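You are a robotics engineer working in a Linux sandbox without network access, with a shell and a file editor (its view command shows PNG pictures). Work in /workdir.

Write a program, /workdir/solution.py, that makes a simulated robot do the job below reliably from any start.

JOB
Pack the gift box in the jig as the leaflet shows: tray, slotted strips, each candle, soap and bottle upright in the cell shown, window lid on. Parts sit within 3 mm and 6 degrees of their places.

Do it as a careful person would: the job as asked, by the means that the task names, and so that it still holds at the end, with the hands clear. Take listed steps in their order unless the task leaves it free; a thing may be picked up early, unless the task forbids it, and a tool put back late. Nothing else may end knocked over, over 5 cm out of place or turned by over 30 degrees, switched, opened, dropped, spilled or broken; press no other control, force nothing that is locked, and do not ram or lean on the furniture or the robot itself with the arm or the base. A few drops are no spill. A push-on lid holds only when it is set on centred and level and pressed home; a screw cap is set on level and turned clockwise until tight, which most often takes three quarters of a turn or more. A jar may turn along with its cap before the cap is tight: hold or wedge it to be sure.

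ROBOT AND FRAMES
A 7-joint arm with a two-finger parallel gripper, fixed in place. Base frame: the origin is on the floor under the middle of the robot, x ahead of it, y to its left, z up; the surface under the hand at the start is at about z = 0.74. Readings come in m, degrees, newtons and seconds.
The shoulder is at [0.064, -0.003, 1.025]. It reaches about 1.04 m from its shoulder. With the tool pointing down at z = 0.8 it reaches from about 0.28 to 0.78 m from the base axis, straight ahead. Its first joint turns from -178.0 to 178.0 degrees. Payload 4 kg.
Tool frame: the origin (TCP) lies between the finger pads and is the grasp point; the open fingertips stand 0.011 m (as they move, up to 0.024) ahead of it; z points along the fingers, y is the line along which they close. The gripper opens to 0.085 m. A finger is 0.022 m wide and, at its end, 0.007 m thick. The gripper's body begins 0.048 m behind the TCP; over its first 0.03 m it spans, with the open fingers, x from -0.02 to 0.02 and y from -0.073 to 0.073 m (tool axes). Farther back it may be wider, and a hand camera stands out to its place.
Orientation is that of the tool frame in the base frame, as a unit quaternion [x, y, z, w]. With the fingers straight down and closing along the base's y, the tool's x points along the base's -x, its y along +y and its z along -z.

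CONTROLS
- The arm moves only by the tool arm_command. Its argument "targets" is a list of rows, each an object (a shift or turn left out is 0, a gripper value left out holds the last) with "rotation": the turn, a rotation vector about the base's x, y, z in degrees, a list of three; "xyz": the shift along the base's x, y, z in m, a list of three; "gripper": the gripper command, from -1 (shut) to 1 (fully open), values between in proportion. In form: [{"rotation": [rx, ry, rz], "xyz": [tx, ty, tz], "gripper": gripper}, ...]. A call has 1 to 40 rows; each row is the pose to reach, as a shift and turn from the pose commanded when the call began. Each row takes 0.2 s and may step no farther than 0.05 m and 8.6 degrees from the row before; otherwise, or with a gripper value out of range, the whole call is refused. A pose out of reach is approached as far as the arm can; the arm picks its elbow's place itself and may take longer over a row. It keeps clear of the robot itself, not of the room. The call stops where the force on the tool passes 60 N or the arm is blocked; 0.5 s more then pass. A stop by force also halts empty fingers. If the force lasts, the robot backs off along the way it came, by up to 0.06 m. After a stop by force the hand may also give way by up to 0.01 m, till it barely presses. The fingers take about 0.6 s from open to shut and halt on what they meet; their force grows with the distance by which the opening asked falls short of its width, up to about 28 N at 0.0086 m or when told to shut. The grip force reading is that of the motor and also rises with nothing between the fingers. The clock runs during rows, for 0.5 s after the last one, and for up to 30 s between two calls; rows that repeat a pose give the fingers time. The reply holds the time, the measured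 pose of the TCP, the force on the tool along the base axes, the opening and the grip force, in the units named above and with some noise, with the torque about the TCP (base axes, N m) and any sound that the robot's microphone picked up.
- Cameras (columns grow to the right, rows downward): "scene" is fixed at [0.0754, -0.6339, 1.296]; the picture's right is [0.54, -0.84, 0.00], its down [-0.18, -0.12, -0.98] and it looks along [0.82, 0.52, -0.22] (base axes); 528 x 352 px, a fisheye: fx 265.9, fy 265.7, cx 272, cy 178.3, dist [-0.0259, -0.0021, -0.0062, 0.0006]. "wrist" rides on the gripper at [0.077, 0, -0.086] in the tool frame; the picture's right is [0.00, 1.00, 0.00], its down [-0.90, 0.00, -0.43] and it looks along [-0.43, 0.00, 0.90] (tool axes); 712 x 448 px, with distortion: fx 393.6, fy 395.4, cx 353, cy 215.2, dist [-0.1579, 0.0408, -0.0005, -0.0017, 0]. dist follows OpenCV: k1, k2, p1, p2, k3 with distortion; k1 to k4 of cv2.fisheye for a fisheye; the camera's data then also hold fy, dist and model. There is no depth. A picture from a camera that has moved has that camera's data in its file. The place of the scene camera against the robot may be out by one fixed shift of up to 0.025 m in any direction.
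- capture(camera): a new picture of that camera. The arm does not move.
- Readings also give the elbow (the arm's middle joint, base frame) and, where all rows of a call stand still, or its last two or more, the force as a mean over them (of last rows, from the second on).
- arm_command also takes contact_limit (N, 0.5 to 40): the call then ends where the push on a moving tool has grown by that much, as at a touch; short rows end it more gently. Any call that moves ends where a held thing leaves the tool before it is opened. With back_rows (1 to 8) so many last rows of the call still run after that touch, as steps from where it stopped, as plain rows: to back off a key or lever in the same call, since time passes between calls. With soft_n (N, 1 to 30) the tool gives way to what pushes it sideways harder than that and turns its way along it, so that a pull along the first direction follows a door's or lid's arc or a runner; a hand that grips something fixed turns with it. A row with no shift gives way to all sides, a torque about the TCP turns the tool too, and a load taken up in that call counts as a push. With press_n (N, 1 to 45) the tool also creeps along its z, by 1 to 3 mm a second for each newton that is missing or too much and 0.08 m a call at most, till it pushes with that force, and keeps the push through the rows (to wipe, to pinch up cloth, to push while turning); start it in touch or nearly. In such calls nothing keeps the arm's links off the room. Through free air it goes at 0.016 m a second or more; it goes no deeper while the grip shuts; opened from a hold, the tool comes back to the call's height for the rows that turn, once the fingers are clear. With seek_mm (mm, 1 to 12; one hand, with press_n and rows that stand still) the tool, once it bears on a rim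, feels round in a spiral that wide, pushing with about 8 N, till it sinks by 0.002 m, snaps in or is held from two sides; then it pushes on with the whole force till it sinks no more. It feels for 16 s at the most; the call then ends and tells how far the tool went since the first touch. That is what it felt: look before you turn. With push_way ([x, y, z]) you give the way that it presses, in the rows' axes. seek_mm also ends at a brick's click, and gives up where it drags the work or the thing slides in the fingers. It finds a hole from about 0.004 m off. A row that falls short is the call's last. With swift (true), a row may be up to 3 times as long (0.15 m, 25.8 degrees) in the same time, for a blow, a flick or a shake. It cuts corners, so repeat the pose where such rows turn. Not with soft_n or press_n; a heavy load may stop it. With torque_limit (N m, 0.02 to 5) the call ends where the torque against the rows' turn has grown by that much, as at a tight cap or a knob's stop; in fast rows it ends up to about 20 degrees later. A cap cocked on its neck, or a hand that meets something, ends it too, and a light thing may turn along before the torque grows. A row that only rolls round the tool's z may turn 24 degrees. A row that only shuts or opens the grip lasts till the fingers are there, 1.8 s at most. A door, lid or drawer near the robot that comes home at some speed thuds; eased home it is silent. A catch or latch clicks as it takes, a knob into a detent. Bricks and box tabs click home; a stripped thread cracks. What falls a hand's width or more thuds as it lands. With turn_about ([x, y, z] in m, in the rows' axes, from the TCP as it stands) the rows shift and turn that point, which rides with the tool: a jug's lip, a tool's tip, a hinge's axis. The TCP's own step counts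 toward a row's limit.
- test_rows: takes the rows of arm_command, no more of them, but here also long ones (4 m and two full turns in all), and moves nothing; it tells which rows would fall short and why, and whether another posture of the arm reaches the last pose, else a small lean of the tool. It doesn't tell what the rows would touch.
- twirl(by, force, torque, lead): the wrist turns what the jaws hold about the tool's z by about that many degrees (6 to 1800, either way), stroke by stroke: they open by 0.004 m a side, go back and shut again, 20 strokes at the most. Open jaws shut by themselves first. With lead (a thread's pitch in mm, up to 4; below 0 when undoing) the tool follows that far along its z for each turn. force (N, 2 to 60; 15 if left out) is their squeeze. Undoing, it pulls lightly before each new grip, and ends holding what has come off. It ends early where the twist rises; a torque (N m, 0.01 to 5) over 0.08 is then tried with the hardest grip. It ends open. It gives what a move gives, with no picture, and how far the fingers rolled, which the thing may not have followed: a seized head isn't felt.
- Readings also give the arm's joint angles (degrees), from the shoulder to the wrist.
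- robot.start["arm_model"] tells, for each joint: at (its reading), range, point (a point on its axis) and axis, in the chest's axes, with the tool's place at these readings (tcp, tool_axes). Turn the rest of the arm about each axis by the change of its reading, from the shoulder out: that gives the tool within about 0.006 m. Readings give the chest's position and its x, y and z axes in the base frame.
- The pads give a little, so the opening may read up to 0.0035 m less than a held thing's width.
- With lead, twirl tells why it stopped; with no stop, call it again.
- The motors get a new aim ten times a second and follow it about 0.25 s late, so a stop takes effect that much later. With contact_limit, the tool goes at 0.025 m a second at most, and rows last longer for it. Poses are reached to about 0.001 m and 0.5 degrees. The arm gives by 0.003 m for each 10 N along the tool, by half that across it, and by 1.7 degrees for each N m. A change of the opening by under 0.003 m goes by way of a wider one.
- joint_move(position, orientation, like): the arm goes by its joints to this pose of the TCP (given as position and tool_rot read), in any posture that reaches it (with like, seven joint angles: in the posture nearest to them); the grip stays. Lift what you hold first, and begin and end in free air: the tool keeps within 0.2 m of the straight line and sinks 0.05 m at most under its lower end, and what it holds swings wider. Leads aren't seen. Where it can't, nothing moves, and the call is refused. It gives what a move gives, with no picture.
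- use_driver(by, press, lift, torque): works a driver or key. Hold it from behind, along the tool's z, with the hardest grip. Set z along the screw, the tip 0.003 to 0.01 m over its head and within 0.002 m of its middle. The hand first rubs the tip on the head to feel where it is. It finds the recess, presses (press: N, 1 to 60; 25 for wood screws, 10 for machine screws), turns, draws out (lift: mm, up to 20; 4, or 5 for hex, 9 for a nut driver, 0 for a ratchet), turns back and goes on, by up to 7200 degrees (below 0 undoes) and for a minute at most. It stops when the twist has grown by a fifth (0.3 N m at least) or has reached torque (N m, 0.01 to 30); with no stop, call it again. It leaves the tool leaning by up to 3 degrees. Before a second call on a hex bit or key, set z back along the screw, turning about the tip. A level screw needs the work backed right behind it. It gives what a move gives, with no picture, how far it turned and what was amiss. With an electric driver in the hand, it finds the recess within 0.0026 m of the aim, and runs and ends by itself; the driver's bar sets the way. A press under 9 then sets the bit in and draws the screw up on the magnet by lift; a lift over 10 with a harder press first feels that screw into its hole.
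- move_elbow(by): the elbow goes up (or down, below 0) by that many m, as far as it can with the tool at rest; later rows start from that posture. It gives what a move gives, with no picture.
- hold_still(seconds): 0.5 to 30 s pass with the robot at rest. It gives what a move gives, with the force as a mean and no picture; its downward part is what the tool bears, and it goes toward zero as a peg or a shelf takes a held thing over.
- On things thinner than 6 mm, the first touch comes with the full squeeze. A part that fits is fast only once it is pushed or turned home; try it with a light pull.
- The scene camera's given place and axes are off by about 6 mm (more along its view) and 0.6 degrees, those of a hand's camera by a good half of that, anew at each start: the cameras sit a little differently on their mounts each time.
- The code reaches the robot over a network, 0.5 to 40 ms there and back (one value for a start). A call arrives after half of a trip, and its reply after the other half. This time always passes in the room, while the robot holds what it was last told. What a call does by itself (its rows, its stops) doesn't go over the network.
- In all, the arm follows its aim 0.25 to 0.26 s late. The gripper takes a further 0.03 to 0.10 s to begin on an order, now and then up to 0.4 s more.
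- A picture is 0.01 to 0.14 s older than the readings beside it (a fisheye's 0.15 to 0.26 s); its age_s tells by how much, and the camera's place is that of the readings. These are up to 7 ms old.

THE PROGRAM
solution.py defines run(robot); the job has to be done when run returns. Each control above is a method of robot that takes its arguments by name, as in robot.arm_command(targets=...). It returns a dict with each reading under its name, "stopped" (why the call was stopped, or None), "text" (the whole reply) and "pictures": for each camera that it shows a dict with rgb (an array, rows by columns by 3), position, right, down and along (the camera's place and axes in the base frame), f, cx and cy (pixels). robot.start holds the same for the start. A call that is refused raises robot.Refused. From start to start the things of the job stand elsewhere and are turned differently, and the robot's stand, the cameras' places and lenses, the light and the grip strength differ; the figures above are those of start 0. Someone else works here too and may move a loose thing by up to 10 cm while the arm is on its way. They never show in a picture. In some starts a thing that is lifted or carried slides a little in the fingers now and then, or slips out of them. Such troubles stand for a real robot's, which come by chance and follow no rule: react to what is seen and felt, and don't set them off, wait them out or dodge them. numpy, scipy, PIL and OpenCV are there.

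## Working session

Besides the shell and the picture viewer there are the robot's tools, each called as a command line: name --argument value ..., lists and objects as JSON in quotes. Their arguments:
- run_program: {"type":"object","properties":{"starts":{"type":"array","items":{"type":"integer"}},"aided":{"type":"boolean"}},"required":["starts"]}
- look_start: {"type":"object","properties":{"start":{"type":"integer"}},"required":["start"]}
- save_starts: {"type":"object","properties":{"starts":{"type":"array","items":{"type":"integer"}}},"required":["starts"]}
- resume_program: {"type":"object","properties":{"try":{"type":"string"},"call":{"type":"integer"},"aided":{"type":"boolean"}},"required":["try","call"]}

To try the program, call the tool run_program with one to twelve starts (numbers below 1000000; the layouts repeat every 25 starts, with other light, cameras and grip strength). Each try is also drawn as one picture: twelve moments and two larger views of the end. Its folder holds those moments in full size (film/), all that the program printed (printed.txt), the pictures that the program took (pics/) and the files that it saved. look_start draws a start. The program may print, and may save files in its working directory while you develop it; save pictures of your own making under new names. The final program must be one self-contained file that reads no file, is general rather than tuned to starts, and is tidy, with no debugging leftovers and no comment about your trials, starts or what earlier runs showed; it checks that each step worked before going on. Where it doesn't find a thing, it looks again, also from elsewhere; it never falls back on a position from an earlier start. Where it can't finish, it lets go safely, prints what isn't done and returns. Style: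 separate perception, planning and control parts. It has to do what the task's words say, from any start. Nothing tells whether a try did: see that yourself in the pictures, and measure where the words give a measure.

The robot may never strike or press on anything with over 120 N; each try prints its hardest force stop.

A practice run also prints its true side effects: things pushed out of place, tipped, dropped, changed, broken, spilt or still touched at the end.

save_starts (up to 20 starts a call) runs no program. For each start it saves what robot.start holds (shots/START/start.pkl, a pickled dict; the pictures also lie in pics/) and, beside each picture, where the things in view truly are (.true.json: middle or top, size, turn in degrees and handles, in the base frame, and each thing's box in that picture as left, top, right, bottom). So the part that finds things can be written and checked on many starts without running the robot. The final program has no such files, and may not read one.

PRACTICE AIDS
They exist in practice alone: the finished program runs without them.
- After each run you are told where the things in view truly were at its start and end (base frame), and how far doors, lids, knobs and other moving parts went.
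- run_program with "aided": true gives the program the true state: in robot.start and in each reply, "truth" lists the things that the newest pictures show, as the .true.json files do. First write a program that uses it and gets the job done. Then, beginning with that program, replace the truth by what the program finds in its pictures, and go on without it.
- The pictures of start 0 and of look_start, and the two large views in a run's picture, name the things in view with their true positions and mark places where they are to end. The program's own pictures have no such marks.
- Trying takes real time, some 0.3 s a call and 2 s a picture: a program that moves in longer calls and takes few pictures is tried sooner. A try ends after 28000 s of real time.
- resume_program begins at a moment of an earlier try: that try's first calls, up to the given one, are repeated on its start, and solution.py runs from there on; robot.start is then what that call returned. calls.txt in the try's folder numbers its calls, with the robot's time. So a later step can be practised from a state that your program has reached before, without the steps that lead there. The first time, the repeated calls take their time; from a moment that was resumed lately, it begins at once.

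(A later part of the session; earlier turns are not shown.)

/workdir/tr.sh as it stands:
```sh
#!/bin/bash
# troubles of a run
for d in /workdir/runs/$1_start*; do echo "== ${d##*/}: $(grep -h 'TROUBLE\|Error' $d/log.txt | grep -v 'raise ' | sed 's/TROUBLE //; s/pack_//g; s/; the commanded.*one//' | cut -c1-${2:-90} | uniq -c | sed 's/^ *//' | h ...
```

run_program --starts '[6,8,9,10,14,15,16,17]' --aided true

```text
start 6: the program ran to its end; ended at 383 s after 221 calls; force stops 0; side effects: none; picture: runs/032_start6/film.png
truly, at the start (base frame, m): kraft tray middle [0.605, 0.269, 0.766], turned -45.0 degrees; long strip middle [0.046, 0.593, 0.762], turned -44.0 degrees; long strip middle [0.069, 0.617, 0.762], turned -44.0 degrees; short strip middle [-0.022, 0.522, 0.762], turned -44.0 degrees; short strip middle [0.001, 0.546, 0.762], turned -44.0 degrees; short strip middle [0.023, 0.569, 0.762], turned -44.0 degrees; green candle middle [0.653, 0.015, 0.766], turned -80.0 degrees; oil bottle middle [0.28, 0.197, 0.77], turned -135.0 degrees; pink soap middle [0.38, 0.136, 0.773], turned -53.0 degrees; green candle middle [0.496, -0.019, 0.772], turned -127.0 degrees; oil bottle middle [0.183, 0.316, 0.77], turned -127.0 degrees; pink soap middle [0.466, 0.346, 0.771], turned 131.0 degrees; green candle middle [0.537, 0.074, 0.772], turned -139.0 degrees; oil bottle middle [0.593, -0.046, 0.77], turned 90.0 degrees; pink soap middle [0.472, 0.508, 0.767], turned 171.0 degrees; green candle middle [0.414, 0.058, 0.772], turned -3.0 degrees
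truly, at the end (base frame, m): kraft tray middle [0.312, 0.437, 0.774], turned -45.0 degrees; long strip middle [0.293, 0.419, 0.776], turned -45.0 degrees; long strip middle [0.33, 0.456, 0.776], turned -45.0 degrees; short strip middle [0.349, 0.4, 0.776], turned -135.0 degrees; short strip middle [0.311, 0.438, 0.776], turned -135.0 degrees; short strip middle [0.274, 0.476, 0.776], turned -135.0 degrees; green candle middle [0.653, 0.015, 0.766], turned -80.0 degrees; oil bottle middle [0.28, 0.197, 0.77], turned -135.0 degrees; pink soap middle [0.38, 0.136, 0.773], turned -53.0 degrees; green candle middle [0.496, -0.019, 0.772], turned -127.0 degrees; oil bottle middle [0.183, 0.316, 0.77], turned -127.0 degrees; pink soap middle [0.466, 0.346, 0.771], turned 131.0 degrees; green candle middle [0.537, 0.074, 0.772], turned -139.0 degrees; oil bottle middle [0.593, -0.046, 0.77], turned 90.0 degrees; pink soap middle [0.472, 0.508, 0.767], turned 171.0 degrees; green candle middle [0.414, 0.058, 0.772], turned -3.0 degrees

start 8: the program ran to its end; ended at 376 s after 237 calls; force stops 0; side effects: none; picture: runs/032_start8/film.png
truly, at the start (base frame, m): kraft tray middle [0.598, 0.348, 0.766], turned -44.0 degrees; long strip middle [0.034, 0.68, 0.762], turned -42.0 degrees; long strip middle [0.056, 0.704, 0.762], turned -42.0 degrees; short strip middle [-0.033, 0.607, 0.762], turned -42.0 degrees; short strip middle [-0.011, 0.631, 0.762], turned -42.0 degrees; short strip middle [0.011, 0.655, 0.762], turned -42.0 degrees; green candle middle [0.307, 0.203, 0.769], turned -176.0 degrees; oil bottle middle [0.362, 0.281, 0.776], turned 145.0 degrees; pink soap middle [0.379, 0.172, 0.773], turned -145.0 degrees; green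 candle middle [0.518, 0.235, 0.772], turned -117.0 degrees; oil bottle middle [0.162, 0.436, 0.77], turned 15.0 degrees; pink soap middle [0.493, 0.552, 0.767], turned -167.0 degrees; green candle middle [0.597, 0.049, 0.766], turned -35.0 degrees; oil bottle middle [0.685, 0.16, 0.77], turned -145.0 degrees; pink soap middle [0.428, 0.322, 0.773], turned -44.0 degrees; green candle middle [0.624, 0.125, 0.766], turned 125.0 degrees
truly, at the end (base frame, m): kraft tray middle [0.313, 0.506, 0.774], turned -45.0 degrees; long strip middle [0.294, 0.488, 0.776], turned -45.0 degrees; long strip middle [0.331, 0.526, 0.776], turned -45.0 degrees; short strip middle [0.35, 0.469, 0.776], turned -135.0 degrees; short strip middle [0.313, 0.507, 0.776], turned -135.0 degrees; short strip middle [0.276, 0.544, 0.776], turned -135.0 degrees; green candle middle [0.307, 0.203, 0.769], turned -176.0 degrees; oil bottle middle [0.362, 0.281, 0.776], turned 145.0 degrees; pink soap middle [0.379, 0.172, 0.773], turned -145.0 degrees; oil bottle middle [0.162, 0.436, 0.77], turned 15.0 degrees; green candle middle [0.597, 0.049, 0.766], turned -35.0 degrees; pink soap middle [0.428, 0.321, 0.773], turned -44.0 degrees; oil bottle middle [0.265, 0.314, 0.77], turned -58.0 degrees; pink soap middle [0.454, 0.16, 0.773], turned -69.0 degrees; window lid middle [0.136, 0.793, 0.787], turned -42.0 degrees; packing jig middle [0.313, 0.507, 0.753], turned -45.0 degrees

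start 9: the program ran to its end; ended at 509 s after 299 calls; force stops 0; side effects: none; picture: runs/032_start9/film.png
truly, at the start (base frame, m): kraft tray middle [0.64, 0.305, 0.766], turned -45.0 degrees; long strip middle [0.065, 0.639, 0.762], turned -47.0 degrees; long strip middle [0.089, 0.661, 0.762], turned -47.0 degrees; short strip middle [-0.007, 0.571, 0.762], turned -47.0 degrees; short strip middle [0.017, 0.593, 0.762], turned -47.0 degrees; short strip middle [0.041, 0.616, 0.762], turned -47.0 degrees; green candle middle [0.219, 0.328, 0.766], turned -129.0 degrees; oil bottle middle [0.518, 0.221, 0.776], turned 60.0 degrees; pink soap middle [0.317, 0.192, 0.77], turned -113.0 degrees; green candle middle [0.787, 0.167, 0.766], turned -156.0 degrees; oil bottle middle [0.468, 0.049, 0.774], turned 55.0 degrees; pink soap middle [0.583, -0.008, 0.767], turned 132.0 degrees; green candle middle [0.506, 0.132, 0.772], turned 31.0 degrees; oil bottle middle [0.652, 0.032, 0.77], turned 163.0 degrees; pink soap middle [0.424, 0.257, 0.773], turned 96.0 degrees; green candle middle [0.575, 0.148, 0.772], turned 60.0 degrees
truly, at the end (base frame, m): kraft tray middle [0.348, 0.473, 0.774], turned -45.0 degrees; long strip middle [0.33, 0.455, 0.776], turned 135.0 degrees; long strip middle [0.367, 0.493, 0.776], turned -45.0 degrees; short strip middle [0.386, 0.437, 0.776], turned -135.0 degrees; short strip middle [0.348, 0.474, 0.776], turned -135.0 degrees; short strip middle [0.311, 0.511, 0.776], turned -135.0 degrees; green candle middle [0.219, 0.328, 0.766], turned -129.0 degrees; oil bottle middle [0.518, 0.221, 0.776], turned 60.0 degrees; pink soap middle [0.317, 0.192, 0.77], turned -113.0 degrees; green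 candle middle [0.787, 0.167, 0.766], turned -156.0 degrees; oil bottle middle [0.468, 0.049, 0.774], turned 55.0 degrees; pink soap middle [0.583, -0.008, 0.767], turned 132.0 degrees; green candle middle [0.506, 0.132, 0.772], turned 31.0 degrees; oil bottle middle [0.652, 0.032, 0.77], turned 163.0 degrees; pink soap middle [0.424, 0.257, 0.773], turned 96.0 degrees; green candle middle [0.575, 0.148, 0.772], turned 60.0 degrees

start 10: the program ran to its end; ended at 556 s after 298 calls; force stops 0; side effects: none; picture: runs/032_start10/film.png
truly, at the start (base frame, m): kraft tray middle [0.669, 0.281, 0.766], turned -45.0 degrees; long strip middle [0.128, 0.611, 0.762], turned -41.0 degrees; long strip middle [0.149, 0.635, 0.762], turned -41.0 degrees; short strip middle [0.062, 0.536, 0.762], turned -41.0 degrees; short strip middle [0.084, 0.561, 0.762], turned -41.0 degrees; short strip middle [0.106, 0.586, 0.762], turned -41.0 degrees; green candle middle [0.547, 0.123, 0.772], turned 125.0 degrees; oil bottle middle [0.273, 0.298, 0.77], turned 125.0 degrees; pink soap middle [0.76, 0.107, 0.767], turned -45.0 degrees; green candle middle [0.56, 0.022, 0.772], turned -45.0 degrees; oil bottle middle [0.428, 0.078, 0.77], turned 50.0 degrees; pink soap middle [0.464, 0.211, 0.773], turned 61.0 degrees; green candle middle [0.481, 0.03, 0.769], turned 52.0 degrees; oil bottle middle [0.561, 0.203, 0.776], turned -176.0 degrees; pink soap middle [0.474, 0.576, 0.767], turned 154.0 degrees; green candle middle [0.69, 0.011, 0.766], turned -48.0 degrees
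truly, at the end (base frame, m): kraft tray middle [0.382, 0.437, 0.774], turned -45.0 degrees; long strip middle [0.125, 0.608, 0.762], turned -41.0 degrees; long strip middle [0.124, 0.638, 0.753], turned -41.0 degrees; short strip middle [0.061, 0.534, 0.762], turned -41.0 degrees; short strip middle [0.083, 0.559, 0.762], turned -41.0 degrees; short strip middle [0.104, 0.584, 0.762], turned -41.0 degrees; green candle middle [0.547, 0.123, 0.772], turned 125.0 degrees; oil bottle middle [0.273, 0.298, 0.77], turned 125.0 degrees; pink soap middle [0.76, 0.107, 0.767], turned -45.0 degrees; green candle middle [0.56, 0.022, 0.772], turned -45.0 degrees; pink soap middle [0.464, 0.211, 0.773], turned 61.0 degrees; green candle middle [0.481, 0.03, 0.769], turned 52.0 degrees; oil bottle middle [0.561, 0.203, 0.776], turned -176.0 degrees; pink soap middle [0.474, 0.576, 0.767], turned 154.0 degrees; green candle middle [0.69, 0.011, 0.766], turned -48.0 degrees; oil bottle middle [0.828, 0.128, 0.77], turned 122.0 degrees
Stopped. Not done: setting in strip 1; setting in strip 2; setting in strip 3; setting in

start 14: the program ran to its end; ended at 512 s after 295 calls; force stops 0; side effects: none; picture: runs/032_start14/film.png
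truly, at the start (base frame, m): kraft tray middle [0.789, -0.192, 0.766], turned 151.0 degrees; long strip middle [0.549, 0.517, 0.762], turned -93.0 degrees; long strip middle [0.582, 0.515, 0.762], turned -93.0 degrees; short strip middle [0.45, 0.523, 0.762], turned -93.0 degrees; short strip middle [0.483, 0.521, 0.762], turned -93.0 degrees; short strip middle [0.516, 0.519, 0.762], turned -93.0 degrees; green candle middle [0.458, 0.208, 0.766], turned -88.0 degrees; oil bottle middle [0.789, 0.057, 0.77], turned 137.0 degrees; pink soap middle [0.597, -0.243, 0.773], turned -171.0 degrees; green candle middle [0.431, 0.04, 0.766], turned 37.0 degrees; oil bottle middle [0.458, 0.297, 0.77], turned 95.0 degrees; pink soap middle [0.448, -0.217, 0.773], turned -106.0 degrees; green candle middle [0.591, -0.184, 0.772], turned -5.0 degrees; oil bottle middle [0.672, -0.016, 0.776], turned 111.0 degrees; pink soap middle [0.435, 0.108, 0.767], turned -161.0 degrees; green candle middle [0.512, -0.24, 0.772], turned 2.0 degrees
truly, at the end (base frame, m): kraft tray middle [0.627, 0.188, 0.774], turned -90.0 degrees; long strip middle [0.549, 0.517, 0.762], turned -93.0 degrees; long strip middle [0.598, 0.642, 0.753], turned -95.0 degrees; short strip middle [0.45, 0.523, 0.762], turned -93.0 degrees; short strip middle [0.483, 0.521, 0.762], turned -93.0 degrees; short strip middle [0.516, 0.519, 0.762], turned -93.0 degrees; green candle middle [0.458, 0.208, 0.766], turned -88.0 degrees; oil bottle middle [0.789, 0.057, 0.77], turned 137.0 degrees; pink soap middle [0.597, -0.243, 0.773], turned -171.0 degrees; green candle middle [0.431, 0.04, 0.766], turned 37.0 degrees; oil bottle middle [0.458, 0.297, 0.77], turned 95.0 degrees; pink soap middle [0.448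, -0.217, 0.773], turned -106.0 degrees; green candle middle [0.591, -0.184, 0.772], turned -5.0 degrees; oil bottle middle [0.672, -0.016, 0.776], turned 111.0 degrees; pink soap middle [0.435, 0.108, 0.767], turned -161.0 degrees; green candle middle [0.512, -0.24, 0.772], turned 2.0 degrees
Stopped. Not done: setting in strip 1; setting in strip 2; setting in strip 3; setting in

start 15: the program ran to its end; ended at 524 s after 301 calls; force stops 0; side effects: none; picture: runs/032_start15/film.png
truly, at the start (base frame, m): kraft tray middle [0.767, -0.15, 0.766], turned -101.0 degrees; long strip middle [0.566, 0.559, 0.762], turned -90.0 degrees; long strip middle [0.599, 0.559, 0.762], turned -90.0 degrees; short strip middle [0.467, 0.558, 0.762], turned -90.0 degrees; short strip middle [0.5, 0.558, 0.762], turned -90.0 degrees; short strip middle [0.533, 0.558, 0.762], turned -90.0 degrees; green candle middle [0.543, -0.197, 0.772], turned -21.0 degrees; oil bottle middle [0.465, 0.096, 0.77], turned -19.0 degrees; pink soap middle [0.724, 0.064, 0.771], turned 37.0 degrees; green candle middle [0.472, -0.205, 0.772], turned 135.0 degrees; oil bottle middle [0.781, 0.201, 0.77], turned 80.0 degrees; pink soap middle [0.498, -0.288, 0.767], turned -153.0 degrees; green candle middle [0.656, 0.067, 0.769], turned 90.0 degrees; oil bottle middle [0.568, -0.123, 0.776], turned -162.0 degrees; pink soap middle [0.6, 0.068, 0.77], turned -175.0 degrees; green candle middle [0.554, 0.005, 0.772], turned 166.0 degrees
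truly, at the end (base frame, m): kraft tray middle [0.629, 0.238, 0.774], turned -90.0 degrees; long strip middle [0.603, 0.238, 0.776], turned -90.0 degrees; long strip middle [0.656, 0.238, 0.776], turned -90.0 degrees; short strip middle [0.629, 0.184, 0.776], turned 180.0 degrees; short strip middle [0.629, 0.238, 0.776], turned -180.0 degrees; short strip middle [0.629, 0.291, 0.776], turned -180.0 degrees; oil bottle middle [0.465, 0.096, 0.77], turned -19.0 degrees; pink soap middle [0.724, 0.064, 0.771], turned 37.0 degrees; green candle middle [0.472, -0.205, 0.772], turned 135.0 degrees; oil bottle middle [0.781, 0.201, 0.77], turned 80.0 degrees; pink soap middle [0.498, -0.288, 0.767], turned -153.0 degrees; green candle middle [0.656, 0.067, 0.769], turned 90.0 degrees; pink soap middle [0.6, 0.068, 0.77], turned -175.0 degrees; green candle middle [0.554, 0.005, 0.772], turned 166.0 degrees; oil bottle middle [0.438, -0.122, 0.776], turned 6.0 degrees; pink soap middle [0.589, -0.058, 0.773], turned 91.0 degrees

start 16: the program ran to its end; ended at 363 s after 223 calls; force stops 0; side effects: none; picture: runs/032_start16/film.png
truly, at the start (base frame, m): kraft tray middle [0.715, 0.217, 0.766], turned -130.0 degrees; long strip middle [0.057, 0.589, 0.762], turned -44.0 degrees; long strip middle [0.08, 0.613, 0.762], turned -44.0 degrees; short strip middle [-0.011, 0.518, 0.762], turned -44.0 degrees; short strip middle [0.012, 0.542, 0.762], turned -44.0 degrees; short strip middle [0.034, 0.566, 0.762], turned -44.0 degrees; green candle middle [0.319, 0.179, 0.766], turned -116.0 degrees; oil bottle middle [0.25, 0.201, 0.77], turned -21.0 degrees; pink soap middle [0.492, 0.105, 0.773], turned -40.0 degrees; green candle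 middle [0.532, -0.085, 0.769], turned 171.0 degrees; oil bottle middle [0.191, 0.271, 0.77], turned 102.0 degrees; pink soap middle [0.519, 0.163, 0.773], turned -45.0 degrees; green candle middle [0.644, -0.045, 0.766], turned -168.0 degrees; oil bottle middle [0.467, 0.235, 0.776], turned 110.0 degrees; pink soap middle [0.5, 0.469, 0.767], turned -39.0 degrees; green candle middle [0.485, 0.027, 0.772], turned 97.0 degrees
truly, at the end (base frame, m): kraft tray middle [0.347, 0.403, 0.774], turned -45.0 degrees; long strip middle [0.329, 0.385, 0.776], turned -45.0 degrees; long strip middle [0.366, 0.422, 0.776], turned -45.0 degrees; short strip middle [0.385, 0.367, 0.776], turned -135.0 degrees; short strip middle [0.347, 0.404, 0.776], turned -135.0 degrees; short strip middle [0.31, 0.441, 0.776], turned -135.0 degrees; green candle middle [0.319, 0.179, 0.766], turned -116.0 degrees; oil bottle middle [0.25, 0.201, 0.77], turned -21.0 degrees; pink soap middle [0.492, 0.105, 0.773], turned -40.0 degrees; green candle middle [0.533, -0.085, 0.769], turned 171.0 degrees; oil bottle middle [0.191, 0.271, 0.77], turned 102.0 degrees; pink soap middle [0.519, 0.163, 0.773], turned -45.0 degrees; green candle middle [0.644, -0.045, 0.766], turned -168.0 degrees; oil bottle middle [0.467, 0.235, 0.776], turned 110.0 degrees; pink soap middle [0.5, 0.469, 0.767], turned -39.0 degrees; green candle middle [0.485, 0.027, 0.772], turned 97.0 degrees

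start 17: the program ran to its end; ended at 457 s after 293 calls; force stops 0; side effects: none; picture: runs/032_start17/film.png
truly, at the start (base frame, m): kraft tray middle [0.605, 0.34, 0.766], turned -45.0 degrees; long strip middle [0.037, 0.679, 0.762], turned -44.0 degrees; long strip middle [0.06, 0.702, 0.762], turned -44.0 degrees; short strip middle [-0.032, 0.608, 0.762], turned -44.0 degrees; short strip middle [-0.009, 0.631, 0.762], turned -44.0 degrees; short strip middle [0.014, 0.655, 0.762], turned -44.0 degrees; green candle middle [0.212, 0.395, 0.766], turned 174.0 degrees; oil bottle middle [0.537, 0.015, 0.77], turned -51.0 degrees; pink soap middle [0.544, 0.124, 0.773], turned -70.0 degrees; green candle middle [0.457, 0.238, 0.772], turned 103.0 degrees; oil bottle middle [0.301, 0.213, 0.773], turned -26.0 degrees; pink soap middle [0.741, 0.237, 0.767], turned -27.0 degrees; green candle middle [0.384, 0.132, 0.769], turned 15.0 degrees; oil bottle middle [0.255, 0.31, 0.77], turned -112.0 degrees; pink soap middle [0.634, 0.086, 0.767], turned -122.0 degrees; green candle middle [0.416, 0.33, 0.772], turned 110.0 degrees
truly, at the end (base frame, m): kraft tray middle [0.312, 0.508, 0.774], turned -45.0 degrees; long strip middle [0.293, 0.49, 0.776], turned 135.0 degrees; long strip middle [0.331, 0.528, 0.776], turned -45.0 degrees; short strip middle [0.349, 0.472, 0.776], turned -135.0 degrees; short strip middle [0.312, 0.508, 0.776], turned -135.0 degrees; short strip middle [0.275, 0.546, 0.776], turned -135.0 degrees; green candle middle [0.212, 0.395, 0.766], turned 174.0 degrees; oil bottle middle [0.537, 0.015, 0.77], turned -51.0 degrees; pink soap middle [0.544, 0.124, 0.773], turned -70.0 degrees; green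 candle middle [0.457, 0.238, 0.772], turned 103.0 degrees; pink soap middle [0.741, 0.237, 0.767], turned -27.0 degrees; oil bottle middle [0.255, 0.31, 0.77], turned -112.0 degrees; pink soap middle [0.634, 0.086, 0.767], turned -122.0 degrees; green candle middle [0.416, 0.33, 0.772], turned 110.0 degrees; oil bottle middle [0.357, 0.286, 0.776], turned 109.0 degrees; pink soap middle [0.583, 0.17, 0.773], turned -45.0 degrees
```

```bash
cd /workdir && ls && wc -l src/*.py && ./tr.sh 032 | head -150
```

```text
a.log
base0.py
build.py
cfg.py
core.py
data.py
dev.py
dv.py
e.py
ed.py
exp
fault.py
fitjig.py
geo.py
kin.py
ld.py
lg.sh
mock.log
mock.py
mock2.py
mont.py
pics
res.py
runs
settle_stats.py
shots
solution.py
src
src_v1
src_v2
src_v3
start0
t.py
t1.py
t10.py
t11.py
t12.py
t13.py
t14.py
t15.py
t16.py
t17.py
t18.py
t19.py
t2.py
t20.py
t21.py
t22.py
t23.py
t3.py
t4.py
t5.py
t6.py
t7.py
t8.py
t9.py
tg.py
tr.py
tr.sh
tt.py
v
x5.npy
   187 src/00_head.py
   388 src/10_picture.py
   156 src/20_things.py
   220 src/25_goods.py
   248 src/26_tumbled.py
    98 src/27_parts.py
   410 src/30_planning.py
   103 src/40_control.py
   617 src/50_job.py
  2427 total
== 032_start10: 1 a move ended early (the held thing left the tool (injected)) | tray>carry>bring>travel|1 a move ended early (the held thing left the tool (injected)) | strip>carry>bring>travel|1 the fingers met something on their way to the long strip | strip>fetch>take|1 the long strip could not be grasped where it was | strip>fetch|2 the fingers met something on their way to the long strip | strip>fetch>take|1 the long strip could not be grasped where it was | strip>fetch|2 the fingers met something on their way to the long strip | strip>fetch>take|1 the long strip could not be grasped where it was | strip>fetch|
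== 032_start14: 1 a move ended early (the held thing left the tool (injected)) | tray>carry>bring>travel|1 a move ended early (stopped in row 18: the held thing left the tool) | recover>fetch>put_d|1 the strip did not go down | strip>slot_in>push_home|1 a move ended early (stopped in row 2: the held thing left the tool) | recover>put_down|1 a move ended early (None) | recover>seek>travel|1 the fingers met something on their way to the long strip | strip>fetch>take|7 the long strip could not be grasped where it was | strip>fetch|
== 032_start15: 1 a move ended early (the held thing left the tool (injected)) | tray>carry>bring>travel|2 a move ended early (the held thing left the tool (injected)) | strip>carry>bring>travel|1 a move ended early (None) | strip>fetch>put_down>bring>travel|1 the short strip could not be grasped where it was | strip>fetch|
== 032_start16: 1 the tray does not go in | tray>lower_onto|1 a move ended early (the held thing left the tool (injected)) | tray>carry>bring>travel|1 a move ended early (the held thing left the tool (injected)) | strip>carry>bring>travel|
== 032_start17: 1 a move ended early (the held thing left the tool (injected)) | tray>carry>bring>travel|1 the tray does not go in | tray>lower_onto|2 a move ended early (the held thing left the tool (injected)) | strip>carry>bring>travel|
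== 032_start6: 1 a move ended early (the held thing left the tool (injected)) | tray>carry>bring>travel|1 a move ended early (the held thing left the tool (injected)) | strip>carry>bring>travel|
== 032_start8: 1 a move ended early (the held thing left the tool (injected)) | tray>carry>bring>travel|1 a move ended early (the held thing left the tool (injected)) | strip>carry>bring>travel|
== 032_start9: 1 a move ended early (the held thing left the tool (injected)) | tray>carry>bring>travel|2 a move ended early (the held thing left the tool (injected)) | strip>carry>bring>travel|2 the long strip could not be grasped where it was | strip>fetch|
```

```bash
cd /workdir && cat src/50_job.py
```

```text
# ======================================================================================
# The job: looking round
# ======================================================================================

BENCH_VIEWS = [(0.04, -0.07), (0.14, 0.12), (0.38, 0.10), (0.36, -0.07)]
SEARCH_SPOTS = list(product((-0.42, -0.2, 0.02, 0.24, 0.46), (-0.13, 0.09)))
ROUND_VIEWS = [{"spin": 80, "pitch": 12}, {"spin": 0, "pitch": -30}, {"spin": -80, "pitch": 12}]


class Explorer:
    """Moves about without touching anything, and keeps what is known about the bench."""

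    def __init__(self, robot):
        self.hand = Hand(robot)
        self.bench = self.jig = self.pad = self.plan = self.layout = self.tray = self.tray_home = self.lid = None
        self.strips, self.goods = [], []
        self.held = self.in_hand = None

    def parts(self, but=None):
        return [part for part in [self.tray, self.lid] + self.strips + self.goods if part not in (None, but, self.held)]

    def fixtures(self):
        return furniture(self.bench, self.jig, self.pad, self.plan)

    def obstacles(self, but=None):
        return self.fixtures() + [solid for part in self.parts(but) if not part.lost for solid in solids(part)]

    def travel(self, goal, opening=None):
        points = hand_skin(max(opening or 0, self.hand.opening))
        if self.held:
            points = np.concatenate([points, place(self.in_hand, part_skin(self.held.kind))])
        self.hand.move(route(self.hand.aim, goal, points, self.obstacles()), opening)

    def view(self, target, distance, **way):
        self.travel(viewpoint(target, distance, self.obstacles(), **way), None if self.held else WIDE_OPEN)
        return self.hand.look()

    def view_bench(self, x, y, distance, **way):
        return self.view(place(self.bench, (x, y, 0)), distance, **way)

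    def view_round(self, target, distance):
        """Pictures of a place from up to three sides, beginning with the nearest."""
        pictures = []
        for way in ROUND_VIEWS[::1 if polar(self.hand.aim)[3] > 0 else -1]:
            try:
                pictures.append(self.view(target, distance, **way))
            except OutOfReach:
                continue
        return pictures

    def locate_jig(self):
        """Find the jig, and calibrate the camera on it from afar and from close by."""
        for azimuth in (30, 0, 60, 15, 45):
            self.hand.swing_to(from_polar((azimuth, 0.58, 1.15, 0, -25, 0)))
            pictures = [self.hand.look()]
            self.bench = find_jig(pictures)
            if self.bench is None:
                continue
            pictures += self.view_round(self.bench[:3, 3], 0.36)
            pictures += self.view_round(place(self.bench, (-0.07, -0.045, 0)), 0.20)
            fit = calibrate_on_jig(self.bench, pictures)
            if fit.support > 0.5:
                self.bench = self.jig = fit.pose
                return
        raise Trouble("the jig was not found")

    def read_leaflet(self):
        for x, distance, spin in ((0.11, 0.29, -80), (0.06, 0.30, -50), (0.16, 0.27, -100), (0.1, 0.36, 0)):
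            pictures = [self.view(place(self.bench, (x, 0.23, 0.025)), distance, spin=spin, pitch=-15, lean=30)]
            self.plan = find_plan(pictures, self.bench)
            self.layout = None if self.plan is None else read_plan(pictures, self.plan)
            if self.layout:
                return
        raise Trouble("the leaflet could not be read")

    def locate_rack_and_lid(self):
        for shift in (0.0, 0.05, -0.05):
            pictures = [self.view_bench(-0.33, y + shift, distance) for y, distance in ((0.17, 0.45), (-0.06, 0.33))]
            rack, lid = find_rack(pictures, self.bench), find_lid(pictures, place(self.bench, (-0.33, 0.15, 0)), 0.25)
            if rack and lid:
                self.strips, self.lid = [Part(kind, pose) for kind, pose in zip(RACK, rack)], Part("lid", lid.pose)
                self.pad = level(rack[2], TABLE_HEIGHT + PAD_THICKNESS)
                return
        raise Trouble("the strips or the lid were not found")

    def locate_tray_and_goods(self):
        pictures = []
        for shift in (0.0, 0.06, -0.06):
            pictures += [self.view_bench(x + shift, y - shift / 2, 0.44) for x, y in BENCH_VIEWS]
            tray = find_tray(pictures, place(self.bench, (0.3, 0.1, 0)), 0.3)
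            self.goods = find_goods(pictures, place(self.bench, (0.18, -0.02, 0)), 0.45)
            if tray and len(self.goods) >= len(self.layout):
                break
        if not tray:
            raise Trouble("the tray was not found")
        self.tray, self.tray_home = Part("tray", tray.pose), tray.pose

    def spot(self, part):
        """Look for a part from where the hand is. Returns whether it is still about where it was."""
        fresh, part.fresh = part.fresh, False
        before, pose = part.pose, None if fresh and tilt(part.pose) > 10 else refit(part, [self.hand.look()])
        if pose is None:
            part.lost = not fresh
            return fresh
        part.pose = nearest_likeness(Part(part.kind, pose), before)
        shift, swing = apart(part.pose, before)
        return shift < 12 * MM and swing < 15

    def seek(self, part):
        """Look for a lost part, first about where it was and then all over the bench, and confirm it from close by."""
        known = [other for other in self.parts(part) if not other.lost] + [Part("jig", self.jig)]
        last = np.array([*part.middle[:2], TABLE_HEIGHT + 0.03])
        spots = sorted((place(self.bench, (x, y, 0.015)) for x, y in SEARCH_SPOTS), key=lambda spot: norm(spot - last))
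        for centre in [last] + spots:
            for distance in (0.39, 0.28):
                pictures = self.view_round(centre, distance)
                pose = find_part(part, pictures, centre, known, self.fixtures()) if len(pictures) > 1 else None
                if pose is None:
                    break
                centre = Part(part.kind, pose).middle
            else:
                part.pose, part.lost, part.fresh = pose, False, True
                return
        raise Trouble(f"the {part.name} was not found")

    def measure_jig(self):
        """The jig is loose. Find it again, and return the picture of it."""
        picture = self.view(self.jig[:3, 3], 0.28, spin=polar(self.hand.aim)[3])
        pose = refit_jig(self.jig, [picture])
        if pose is None:
            pose = find_jig(self.view_round(self.jig[:3, 3], 0.45))
            if pose is None:
                raise Trouble("the jig was not seen")
            self.jig = pose
            picture = self.view(self.jig[:3, 3], 0.28)
            pose = refit_jig(self.jig, [picture])
        self.jig = self.jig if pose is None else pose
        return picture

    def in_jig(self, pose):
        return norm(local(self.jig, pose[:3, 3])[:2]) < 4.5 * MM and pose[2, 3] < self.jig[2, 3] + 6 * MM and tilt(pose) < 2

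    def measure_tray(self):
        """Measure the jig and the tray in it, and return the picture of them."""
        picture = self.measure_jig()
        pose = refit(Part("tray", self.jig), [picture])
        if pose is None or not self.in_jig(pose):
            self.tray.lost, self.tray.seat = True, None
            raise Trouble("the tray does not sit in the jig")
        self.move_tray(level(pose, self.jig[2, 3]))
        return picture

    def track_tray(self, picture):
        """Correct the tray's pose from a picture taken close above it. Returns whether it was seen."""
        covers = [good for good in self.goods if good.seat is not None and good is not self.held]
        if self.held in self.goods:
            covers.append(Part(self.held.kind, picture.tool @ self.in_hand))
        pose = refit_rim(self.tray.pose, [picture], [strip for strip in self.strips if strip.seat is not None], covers)
        if pose is not None:
            self.move_tray(pose)
        return pose is not None

    def move_tray(self, pose):
        self.tray.pose = pose
        for part in self.parts():
            if part.seat is not None:
                part.pose = pose @ part.seat


# ======================================================================================
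# The job: taking things and putting them down
# ======================================================================================

DIP, DIP_GAP = 10 * MM, {"long": 1.0 * MM, "short": 1.8 * MM}
CIRCLE = np.array([turn(Z * angle) @ X for angle in range(0, 360, 45)])


class Handler(Explorer):
    """Takes parts, carries them and fits them in."""

    def __init__(self, robot):
        super().__init__(robot)
        self.grip = None

    def holding(self):
        return self.hand.squeezing and 0.55 * self.grip.width < self.hand.opening < self.grip.approach - 3 * MM

    def carrying(self, pose):
        """The pose of the tool that brings the held part to a pose."""
        return pose @ inverse(self.in_hand)

    def places_for(self, part):
        if part is self.tray:
            return [self.tray_home]
        return free_places(part.kind, resting_places(part.kind, self.pad, self.tray.pose), self.obstacles(but=part))

    def fetch(self, part, goal, aside=False):
        """Take a part so that it can go to its goal; if need be, or if asked, put it `aside` first."""
        for _ in range(6):
            if part.lost:
                self.seek(part)
            obstacles = self.obstacles(but=part) + part.snags
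            choice = Choice() if aside else choose_grip(part, goal, obstacles, self.hand.aim)
            detour = choice.grip is None
            if detour:
                choice = choose_detour(part, goal, self.places_for(part), obstacles, self.hand.aim)
            if choice.grip is None or len(part.snags) > 2:
                self.shove(part)
                raise Trouble(f"the {part.name} could not be grasped where it was")
            part.pose = choice.pose
            self.travel(hovering(part.pose @ choice.grip.lift @ choice.grip.tool), choice.grip.approach)
            if self.spot(part):
                self.take(part, choice.grip)
                if detour:
                    self.put_down([choice.goal])
                if aside or not detour:
                    return
        raise Trouble(f"the {part.name} could not be taken")

    def take(self, part, grip):
        """From above a part, close the fingers on it."""
        hand, tool = self.hand, part.pose @ grip.lift @ grip.tool
        tips = [(0, side * (grip.approach / 2 + 3 * MM), fingertip(grip.approach)) for side in (-1, 1)]
        part.snags += [Solid(tool @ frame(tip), box((6 * MM, 6 * MM), -6 * MM, 6 * MM)) for tip in tips]
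        hand.go(backed(tool, RUN_IN), grip.approach)
        if hand.feel(backed(tool, -grip.deeper), 4.0) > grip.deeper + 5 * MM:
            part.lost = part.seat is None
            raise Trouble(f"the fingers met something on their way to the {part.name}")
        if hand.touched and grip.deeper:
            hand.go(backed(hand.pose, 2.5 * MM), grip.width + 6 * MM)
            hand.feel(backed(hand.aim, -7 * MM), 3.0, step=3.5 * MM)
        if hand.touched:
            hand.go(backed(hand.pose, fingertip(grip.width) - fingertip(hand.opening) + 0.3 * MM))
        else:
            hand.settle(backed(tool, -grip.deeper), 2.0 * MM)
        slip = local(tool, hand.pose[:3, 3]) * (1, 0, 1)
        hand.grip(0.0)
        self.held, self.in_hand, self.grip = part, shifted(inverse(grip.tool), -slip), grip
        if not self.holding():
            raise Trouble(f"the fingers missed the {part.name}")
        part.snags = []

    def shove(self, part):
        """Push a part out of a place where it cannot be grasped."""
        hand, part.lost, part.snags = self.hand, True, []
        tool, stroke = choose_shove(part, self.obstacles(but=part), hand.aim, self.bench[:3, 3])
        self.travel(raised(tool, HOVER), 0.0)
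        hand.go(raised(tool, 0.025))
        hand.feel(raised(tool, -4 * MM), 2.5)
        hand.go(raised(hand.pose, 0.8 * MM))
        hand.feel(shifted(hand.aim, stroke), 4.0)
        hand.go(shifted(hand.aim, -unit(stroke) * 3 * MM))

    def bring(self, goals, dip=0.0):
        """Bring the held part over the easiest of some goals. Returns the likeness of that goal which it is to take."""
        options = [easiest(Part(self.held.kind, goal), inverse(self.in_hand), self.grip.width, self.grip.release, self.obstacles(),
                           self.hand.aim, strict=False, dip=dip) for goal in goals]
        _, goal = min(options, key=lambda option: option[0], default=(np.inf, None))
        if goal is None:
            raise Trouble(f"the hand cannot bring the {self.held.name} to its place")
        self.travel(self.carrying(raised(goal, HOVER)))
        return goal

    def carry(self, goal):
        """Bring the held part over its goal and see how it sits in the fingers. Returns that goal and the picture."""
        kind, hand = self.held.kind, self.hand
        goal, picture = self.bring([goal], DIP_ANGLE.get(kind, 0.0)), hand.look()
        self.in_hand = inverse(hand.pose) @ refit_held(Part(kind, hand.pose @ self.in_hand), picture)
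        return goal, picture

    def carry_to_tray(self, seat):
        """Bring the held part over a seat in the tray, which may have moved. Returns its goal."""
        goal, picture = self.carry(self.tray.pose @ seat)
        place_in_tray = inverse(self.tray.pose) @ goal
        if not self.track_tray(picture):
            self.measure_tray()
            goal, picture = self.carry(self.tray.pose @ seat)
            place_in_tray = inverse(self.tray.pose) @ goal
            self.track_tray(picture)
        return self.tray.pose @ place_in_tray

    def release(self):
        self.hand.grip(self.grip.release)
        self.held.pose, self.held = self.hand.pose @ self.in_hand, None
        self.hand.go(raised(self.hand.aim, HOVER))

    def put_down(self, places):
        """Put the held part down for a while. A strip is pressed onto its support, so that it rests squarely."""
        hand, part = self.hand, self.held
        part.seat, goal = None, self.bring(places)
        hand.go(self.carrying(raised(goal, 0.035)))
        if part.kind in STRIP_LENGTH:
            hand.feel(self.carrying(raised(goal, -0.012)), 10.0, soft_n=1.0)
            tool = self.carrying(goal)
            hand.settle(raised(tool, hand.pose[2, 3] - tool[2, 3] + 0.5 * MM), 1.2 * MM)
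        else:
            hand.feel(self.carrying(raised(goal, -0.015)), 3.0, step=7 * MM)
        self.release()
        if part.kind in STRIP_LENGTH:
            part.pose, part.fresh = raised(part.pose, goal[2, 3] - part.pose[2, 3]), tilt(goal) > 45
        part.lost = part in (self.tray, self.lid)

    def set_down(self, goal):
        """From just above it, stand the held part exactly at its goal."""
        hand, tool = self.hand, self.carrying(goal)
        if hand.feel(raised(tool, 4 * MM), 3.0, step=10 * MM) > 12 * MM:
            raise Trouble(f"the {self.held.name} met something on its way down")
< truncated lines 308-318 >
...     choice = choose_grip(part, goal, self.obstacles(but=part) + part.snags, self.hand.aim)
        if choice.grip is None:
            return
        goal, part.pose = goal @ inverse(nearest_likeness(part, goal)) @ choice.pose, choice.pose
        self.travel(hovering(part.pose @ choice.grip.tool), choice.grip.approach)
        self.take(part, choice.grip)
        self.set_down(goal)
        self.release()

    def lower_onto(self, goal, entry, force):
        """Lower the held tray or lid into a close fit that begins `entry` above its goal, and press it home.

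        Where a side catches, the torque tells which one, and the part is slid off that edge.
        """
        hand, tool = self.hand, self.carrying(goal)
        half, sense = (LID_HALF, 1) if self.held is self.lid else (TRAY_HALF, -1)
        hand.go(raised(tool, entry + 5 * MM))
        hand.settle(raised(tool, entry + 5 * MM), 0.8 * MM)
        if hand.feel(raised(tool, entry - 8 * MM), 2.0, step=6 * MM) > 16 * MM:
            raise Trouble(f"something lies under the {self.held.name}")
        for _ in range(7):
            if hand.pose[2, 3] > tool[2, 3] + entry - 6 * MM:
                hand.press([hand.aim] * 4, -Z, 3.5)
            if hand.pose[2, 3] < tool[2, 3] + entry - 6 * MM:
                hand.feel(raised(hand.aim, tool[2, 3] - 8 * MM - hand.aim[2, 3]), force, step=6 * MM, soft_n=1.0)
                if hand.pose[2, 3] < tool[2, 3] + 4 * MM:
                    return
                break
            share = local(goal, hand.bearing_point(goal[2, 3] + entry))[:2] / half
            step = goal[:3, :2] @ (sense * np.sign(share) * (np.abs(share) > 0.75 * np.abs(share).max())) * 0.6 * MM
            if norm((hand.pose[:3, 3] + 3 * step - tool[:3, 3])[:2]) > 6 * MM:
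                break
            hand.press([shifted(hand.aim, k * step) for k in (1, 2, 3, 3)], -Z, 2.0)
        raise Trouble(f"the {self.held.name} does not go in")

    def slot_in(self, goal):
        """Dip one end of the held strip, keep it against the wall, lower the other end and push both home."""
        hand, kind, along, across = self.hand, self.held.kind, goal[:3, 0], goal[:3, 1]
        end, angle = X * STRIP_LENGTH[kind] / 2, DIP_ANGLE[kind]
        for gap in DIP_GAP[kind] + np.array([0, 0.8, 1.6, 3.5]) * MM:
            on_rim = shifted(goal, Z * (TRAY_HEIGHT - TRAY_FLOOR) - along * gap)
            tipped = swung(on_rim, place(on_rim, end), across * angle)
            above, dipped = (self.carrying(tipped @ frame(Z * height)) for height in (4 * MM, -DIP))
            hand.go(above)
            hand.settle(above)
            if hand.feel(dipped, 3.0, step=7 * MM) < 3 * MM:
                break
        else:
            raise Trouble("the strip's first end missed its place")
        wiggle = (0, 0, 1.5, 3, 1.5, 0, -1.5, -3, -1.5, 0) if kind == "long" else (0, 0, 0)
        hand.press([shifted(hand.aim, across * side * MM) for side in wiggle], along, 1.6)
        if (hand.pose[:3, 3] - dipped[:3, 3]) @ along > 12 * MM:
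            raise Trouble("the strip did not meet the wall")
        against, rim = hand.aim, place(hand.aim @ self.in_hand, end + Z * DIP)
        for yaw in (0.0, 0.55, -0.55):
            aimed = swung(against, rim, Z * yaw)
            hand.press([swung(aimed, rim, -across * angle * share) for share in np.linspace(0.1, 1, 7)], along, 1.6)
            if abs(hand.moment @ across) < 0.35:
                break
            hand.go(against)
        else:
            hand.go(shifted(against, -along * 4 * MM))
            raise Trouble("the strip's second end missed its place")
        hand.go(shifted(hand.aim, -along * 1.6 * MM))
        self.push_home(self.carrying(goal)[2, 3])

    def push_home(self, height):
        """Push the held strip down, giving way sideways; where it catches on a slot's mouth, rub it round."""
        hand = self.hand
        for radius in (1.3 * MM, 2.2 * MM, 3 * MM, None):
            hand.feel(raised(hand.aim, height - hand.aim[2, 3] - 6 * MM), 10.0, soft_n=1.0)
            if not self.holding():
                raise Trouble("the strip slipped")
            if hand.pose[2, 3] < height + 5 * MM:
                return
            if radius:
                caught = hand.pose
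                for part in np.split(CIRCLE * radius, 4):
                    hand.press([frame((*(caught[:3, 3] + offset)[:2], hand.aim[2, 3]), caught[:3, :3]) for offset in part], -Z, 3.0)
                    if hand.pose[2, 3] < caught[2, 3] - 3 * MM:
                        break
        raise Trouble("the strip did not go down")

    def back_off(self):
        """After a mishap, get the hand back into free air."""
        hand, part = self.hand, self.held
        hand.relax()
        if part and not self.holding():
            now = hand.pose @ self.in_hand
            part.pose = blend(now, part.pose, min(0.5, 0.12 / max(apart(now, part.pose)[0], MM)))
            part.lost, part.seat, self.held = True, None, None
            if hand.opening > 1.5 * MM:
                hand.grip(self.grip.approach)
        if hand.pose[2, 3] < CRUISE_HEIGHT + 0.04:
            hand.feel(backed(hand.aim, 0.04), 15.0, step=10 * MM, soft_n=1.0)
            hand.aim = hand.pose

    def let_go(self):
        """Before giving up, set down whatever the hand holds, if need be right where it is."""
        self.back_off()
        if not self.held:
            return
        try:
            self.put_down(self.places_for(self.held))
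        except Trouble:
            if self.held:
                self.hand.feel(raised(self.hand.aim, TABLE_HEIGHT - self.hand.aim[2, 3]), 3.0, step=10 * MM)
                self.release()


# ======================================================================================
# The job: the steps of the leaflet
# ======================================================================================

STRIP_SEATS = ([("long", frame((0, y * CELL, TRAY_FLOOR))) for y in (0.5, -0.5)]
               + [("short", flat((x * CELL, 0, TRAY_FLOOR), 90)) for x in (-1, 0, 1)])
CELL_SEATS = {cell: frame(cell_centre(*cell) + Z * TRAY_FLOOR) for cell in product(range(3), range(4))}
LID_SEAT = frame(Z * TRAY_STEP)
SETBACKS = 10


def misplacement(pose, goal, half=(0.0, 0.0)):
    """How far the worst corner of a part lies beside its place."""
    corners = np.array(list(product((-half[0], half[0]), (-half[1], half[1]), [0.0])))
    return norm((place(pose, corners) - place(goal, corners))[:, :2]).max()


def occupant(parts, seat):
    return next((part for part in parts if part and part.seat is not None and np.allclose(part.seat, seat)), None)


class Packer(Handler):
    """Each step checks its result, and is taken up again whenever that result does not hold."""

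    def __init__(self, robot):
        super().__init__(robot)
        self.centred = self.checked = False

    def pending(self):
        """The name and the action of each step that is still to do, in their order."""
        steps = [("finding the jig", self.jig is not None, self.locate_jig),
                 ("reading the leaflet", self.layout, self.read_leaflet),
                 ("finding the strips and the lid", self.lid, self.locate_rack_and_lid),
                 ("finding the tray and the goods", self.tray, self.locate_tray_and_goods),
                 ("putting the tray into the jig", occupant([self.tray], frame()), self.pack_tray)]
        steps += [(f"setting in strip {index + 1}", occupant(self.strips, seat), partial(self.pack_strip, kind, seat))
                  for index, (kind, seat) in enumerate(STRIP_SEATS)]
        steps += [("centring the tray", self.centred, self.centre_tray)]
        steps += [(f"filling row {cell[0] + 1}, column {cell[1] + 1}", occupant(self.goods, seat), partial(self.pack_good, cell))
                  for cell, seat in CELL_SEATS.items()]
        steps += [("checking the goods", self.checked, self.check_goods),
                  ("putting the lid on", occupant([self.lid], LID_SEAT), self.pack_lid)]
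        return [(name, action) for name, done, action in steps if not done]

    def recover(self):
        """After a mishap: empty the hand, find what has gone astray, and clear the jig."""
        self.back_off()
        self.checked = False
        if self.held:
            self.put_down(self.places_for(self.held))
        if self.tray is None:
            return
        for part in self.parts():
            if part.lost and part in self.goods and sum(good.kind == part.kind for good in self.goods) > 4:
                self.goods.remove(part)
            elif part.lost:
                self.seek(part)
        if self.tray.seat is None:
            self.centred = False
            self.tray.seat = frame() if self.in_jig(self.tray.pose) else None
        for part, seat in ((self.lid, LID_SEAT), (self.tray, frame())):
            if part.seat is None and clearance(place(part.pose, part_skin(part.kind)), [room_above(self.jig)], 1.0) < 0:
                self.fetch(part, self.jig @ seat, aside=True)
        if self.tray.seat is not None:
            self.measure_tray()
            if all(good.seat is None for good in self.goods):
                self.press_strips()

    def pack_tray(self):
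        self.measure_jig()
        self.fetch(self.tray, self.jig)
        self.lower_onto(self.carry(self.jig)[0], BLOCK_HEIGHT, 5.0)
        self.release()
        self.measure_tray()
        self.tray.seat = frame()

    def pack_strip(self, kind, seat):
        strip = next(strip for strip in reversed(self.strips) if strip.kind == kind and strip.seat is None)
        self.fetch(strip, self.tray.pose @ seat)
        self.slot_in(self.carry_to_tray(seat))
        strip.seat = seat
        self.release()

    def press_strips(self):
        """Press on the outer crossings, where one strip may have lifted another, and feel that they are down."""
        for long_seat, short_seat in ((STRIP_SEATS[a][1], STRIP_SEATS[b][1]) for a, b in ((0, 2), (1, 2), (1, 4), (0, 4))):
            under, over = occupant(self.strips, long_seat), occupant(self.strips, short_seat)
            above = place(self.tray.pose, (short_seat[0, 3], long_seat[1, 3], TRAY_HEIGHT + MM))
            tool = poke(above, range(0, 360, 45), self.obstacles(), self.hand.aim) if under else None
            if tool is None:
                continue
            self.travel(raised(tool, 0.035), 0.0)
            self.hand.feel(raised(tool, -8 * MM), 10.0, step=8 * MM)
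            if self.hand.pose[2, 3] > tool[2, 3] + 2 * MM:
                strip = over or under
                strip.lost, strip.seat = True, None
                raise Trouble(f"the {strip.name} stands proud")

    def centre_tray(self):
        """The tray has some play between the jig's blocks."""
        self.press_strips()
        for nudges_left in (2, 1, 0):
            self.measure_tray()
            if not nudges_left or misplacement(self.tray.pose, self.jig, TRAY_HALF - CELL / 2) < 1.5 * MM:
                break
            self.nudge(self.tray, self.jig)
        self.centred = True

    def choose_good(self, kind, goal):
        """A good that is lost or lies on the tray goes first, and otherwise the handiest."""
        def cost(good):
            if good.lost or outside(*local(self.tray.pose, good.middle)[:2], JIG_HALF) < 0:
                return -1
            return choose_grip(good, goal, self.obstacles(but=good), self.hand.aim).cost

        if not any(good.kind == kind and good.seat is None for good in self.goods):
            self.goods.append(Part(kind, self.bench @ frame(X * 0.3), lost=True))
        return min((good for good in self.goods if good.kind == kind and good.seat is None), key=cost)

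    def pack_good(self, cell):
        seat = CELL_SEATS[cell]
        good = self.choose_good(self.layout[cell], self.tray.pose @ seat)
        self.fetch(good, self.tray.pose @ seat)
        goal = self.carry_to_tray(seat)
        if self.hand.feel(self.carrying(raised(goal, TRAY_HEIGHT + 6 * MM)), 3.0, step=10 * MM) > 5 * MM:
            raise Trouble(f"something lies in the {good.name}'s way")
        self.set_down(goal)
        good.seat = seat
        self.release()
        self.centre_good(good, self.hand.look())

    def measure_good(self, good, picture):
        """Correct the pose of a packed good from a picture. Returns whether it was seen standing in its cell."""
        self.track_tray(picture)
        pose = refit_in_cell(Part(good.kind, self.tray.pose @ good.seat), [picture])
        good.pose = good.pose if pose is None else pose
        return pose is not None

    def centre_good(self, good, picture):
        """Measure a packed good against its cell, and shift it until it stands in the middle."""
        for nudges_left in (3, 2, 1, 0):
            if not (self.measure_good(good, picture) or self.measure_good(good, self.view(good.top, 0.2, spin=60, pitch=0))):
                good.lost, good.seat = True, None
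                raise Trouble(f"the {good.name} does not stand in its cell")
            goal = self.tray.pose @ good.seat
            if not nudges_left or misplacement(good.pose, goal) < 1.7 * MM:
                return
            self.nudge(good, goal)
            picture = self.hand.look()

    def check_goods(self):
        picture = self.measure_tray()
        doubtful = []
        for seat in CELL_SEATS.values():
            good, goal = occupant(self.goods, seat), self.tray.pose @ seat
            pose = refit_in_cell(Part(good.kind, goal), [picture])
            if pose is None or misplacement(pose, goal) > 2.3 * MM:
                doubtful.append(good)
        for good in doubtful:
            self.centre_good(good, self.view(good.top, 0.18, pitch=0))
        self.checked = True

    def pack_lid(self):
        self.fetch(self.lid, self.tray.pose @ LID_SEAT)
        goal, _ = self.carry(self.tray.pose @ LID_SEAT)
        self.lower_onto(goal, TRAY_HEIGHT - TRAY_STEP, 11.0)
        self.release()
        pose = refit_seated_lid(goal, [self.view(self.lid.top, 0.28, spin=polar(self.hand.aim)[3])])
        if pose is None or misplacement(pose, goal) > 4 * MM:
            self.lid.lost = True
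            raise Trouble("the lid does not sit on the tray")
        self.lid.seat = LID_SEAT


def run(robot):
    packer, setbacks, upset = Packer(robot), Counter(), False
    while pending := packer.pending():
        name, action = pending[0]
        try:
            packer.recover() if upset else action()
            upset = False
        except Trouble as trouble:
            setbacks[name], upset = setbacks[name] + 1, True
            print(f"Setback while {name}: {trouble}.")
            if setbacks[name] > SETBACKS:
                with suppress(Trouble):
                    packer.let_go()
                print(f"Stopped. Not done: {'; '.join(name for name, _ in pending)}.")
                return
    print("The gift box is packed.")
```

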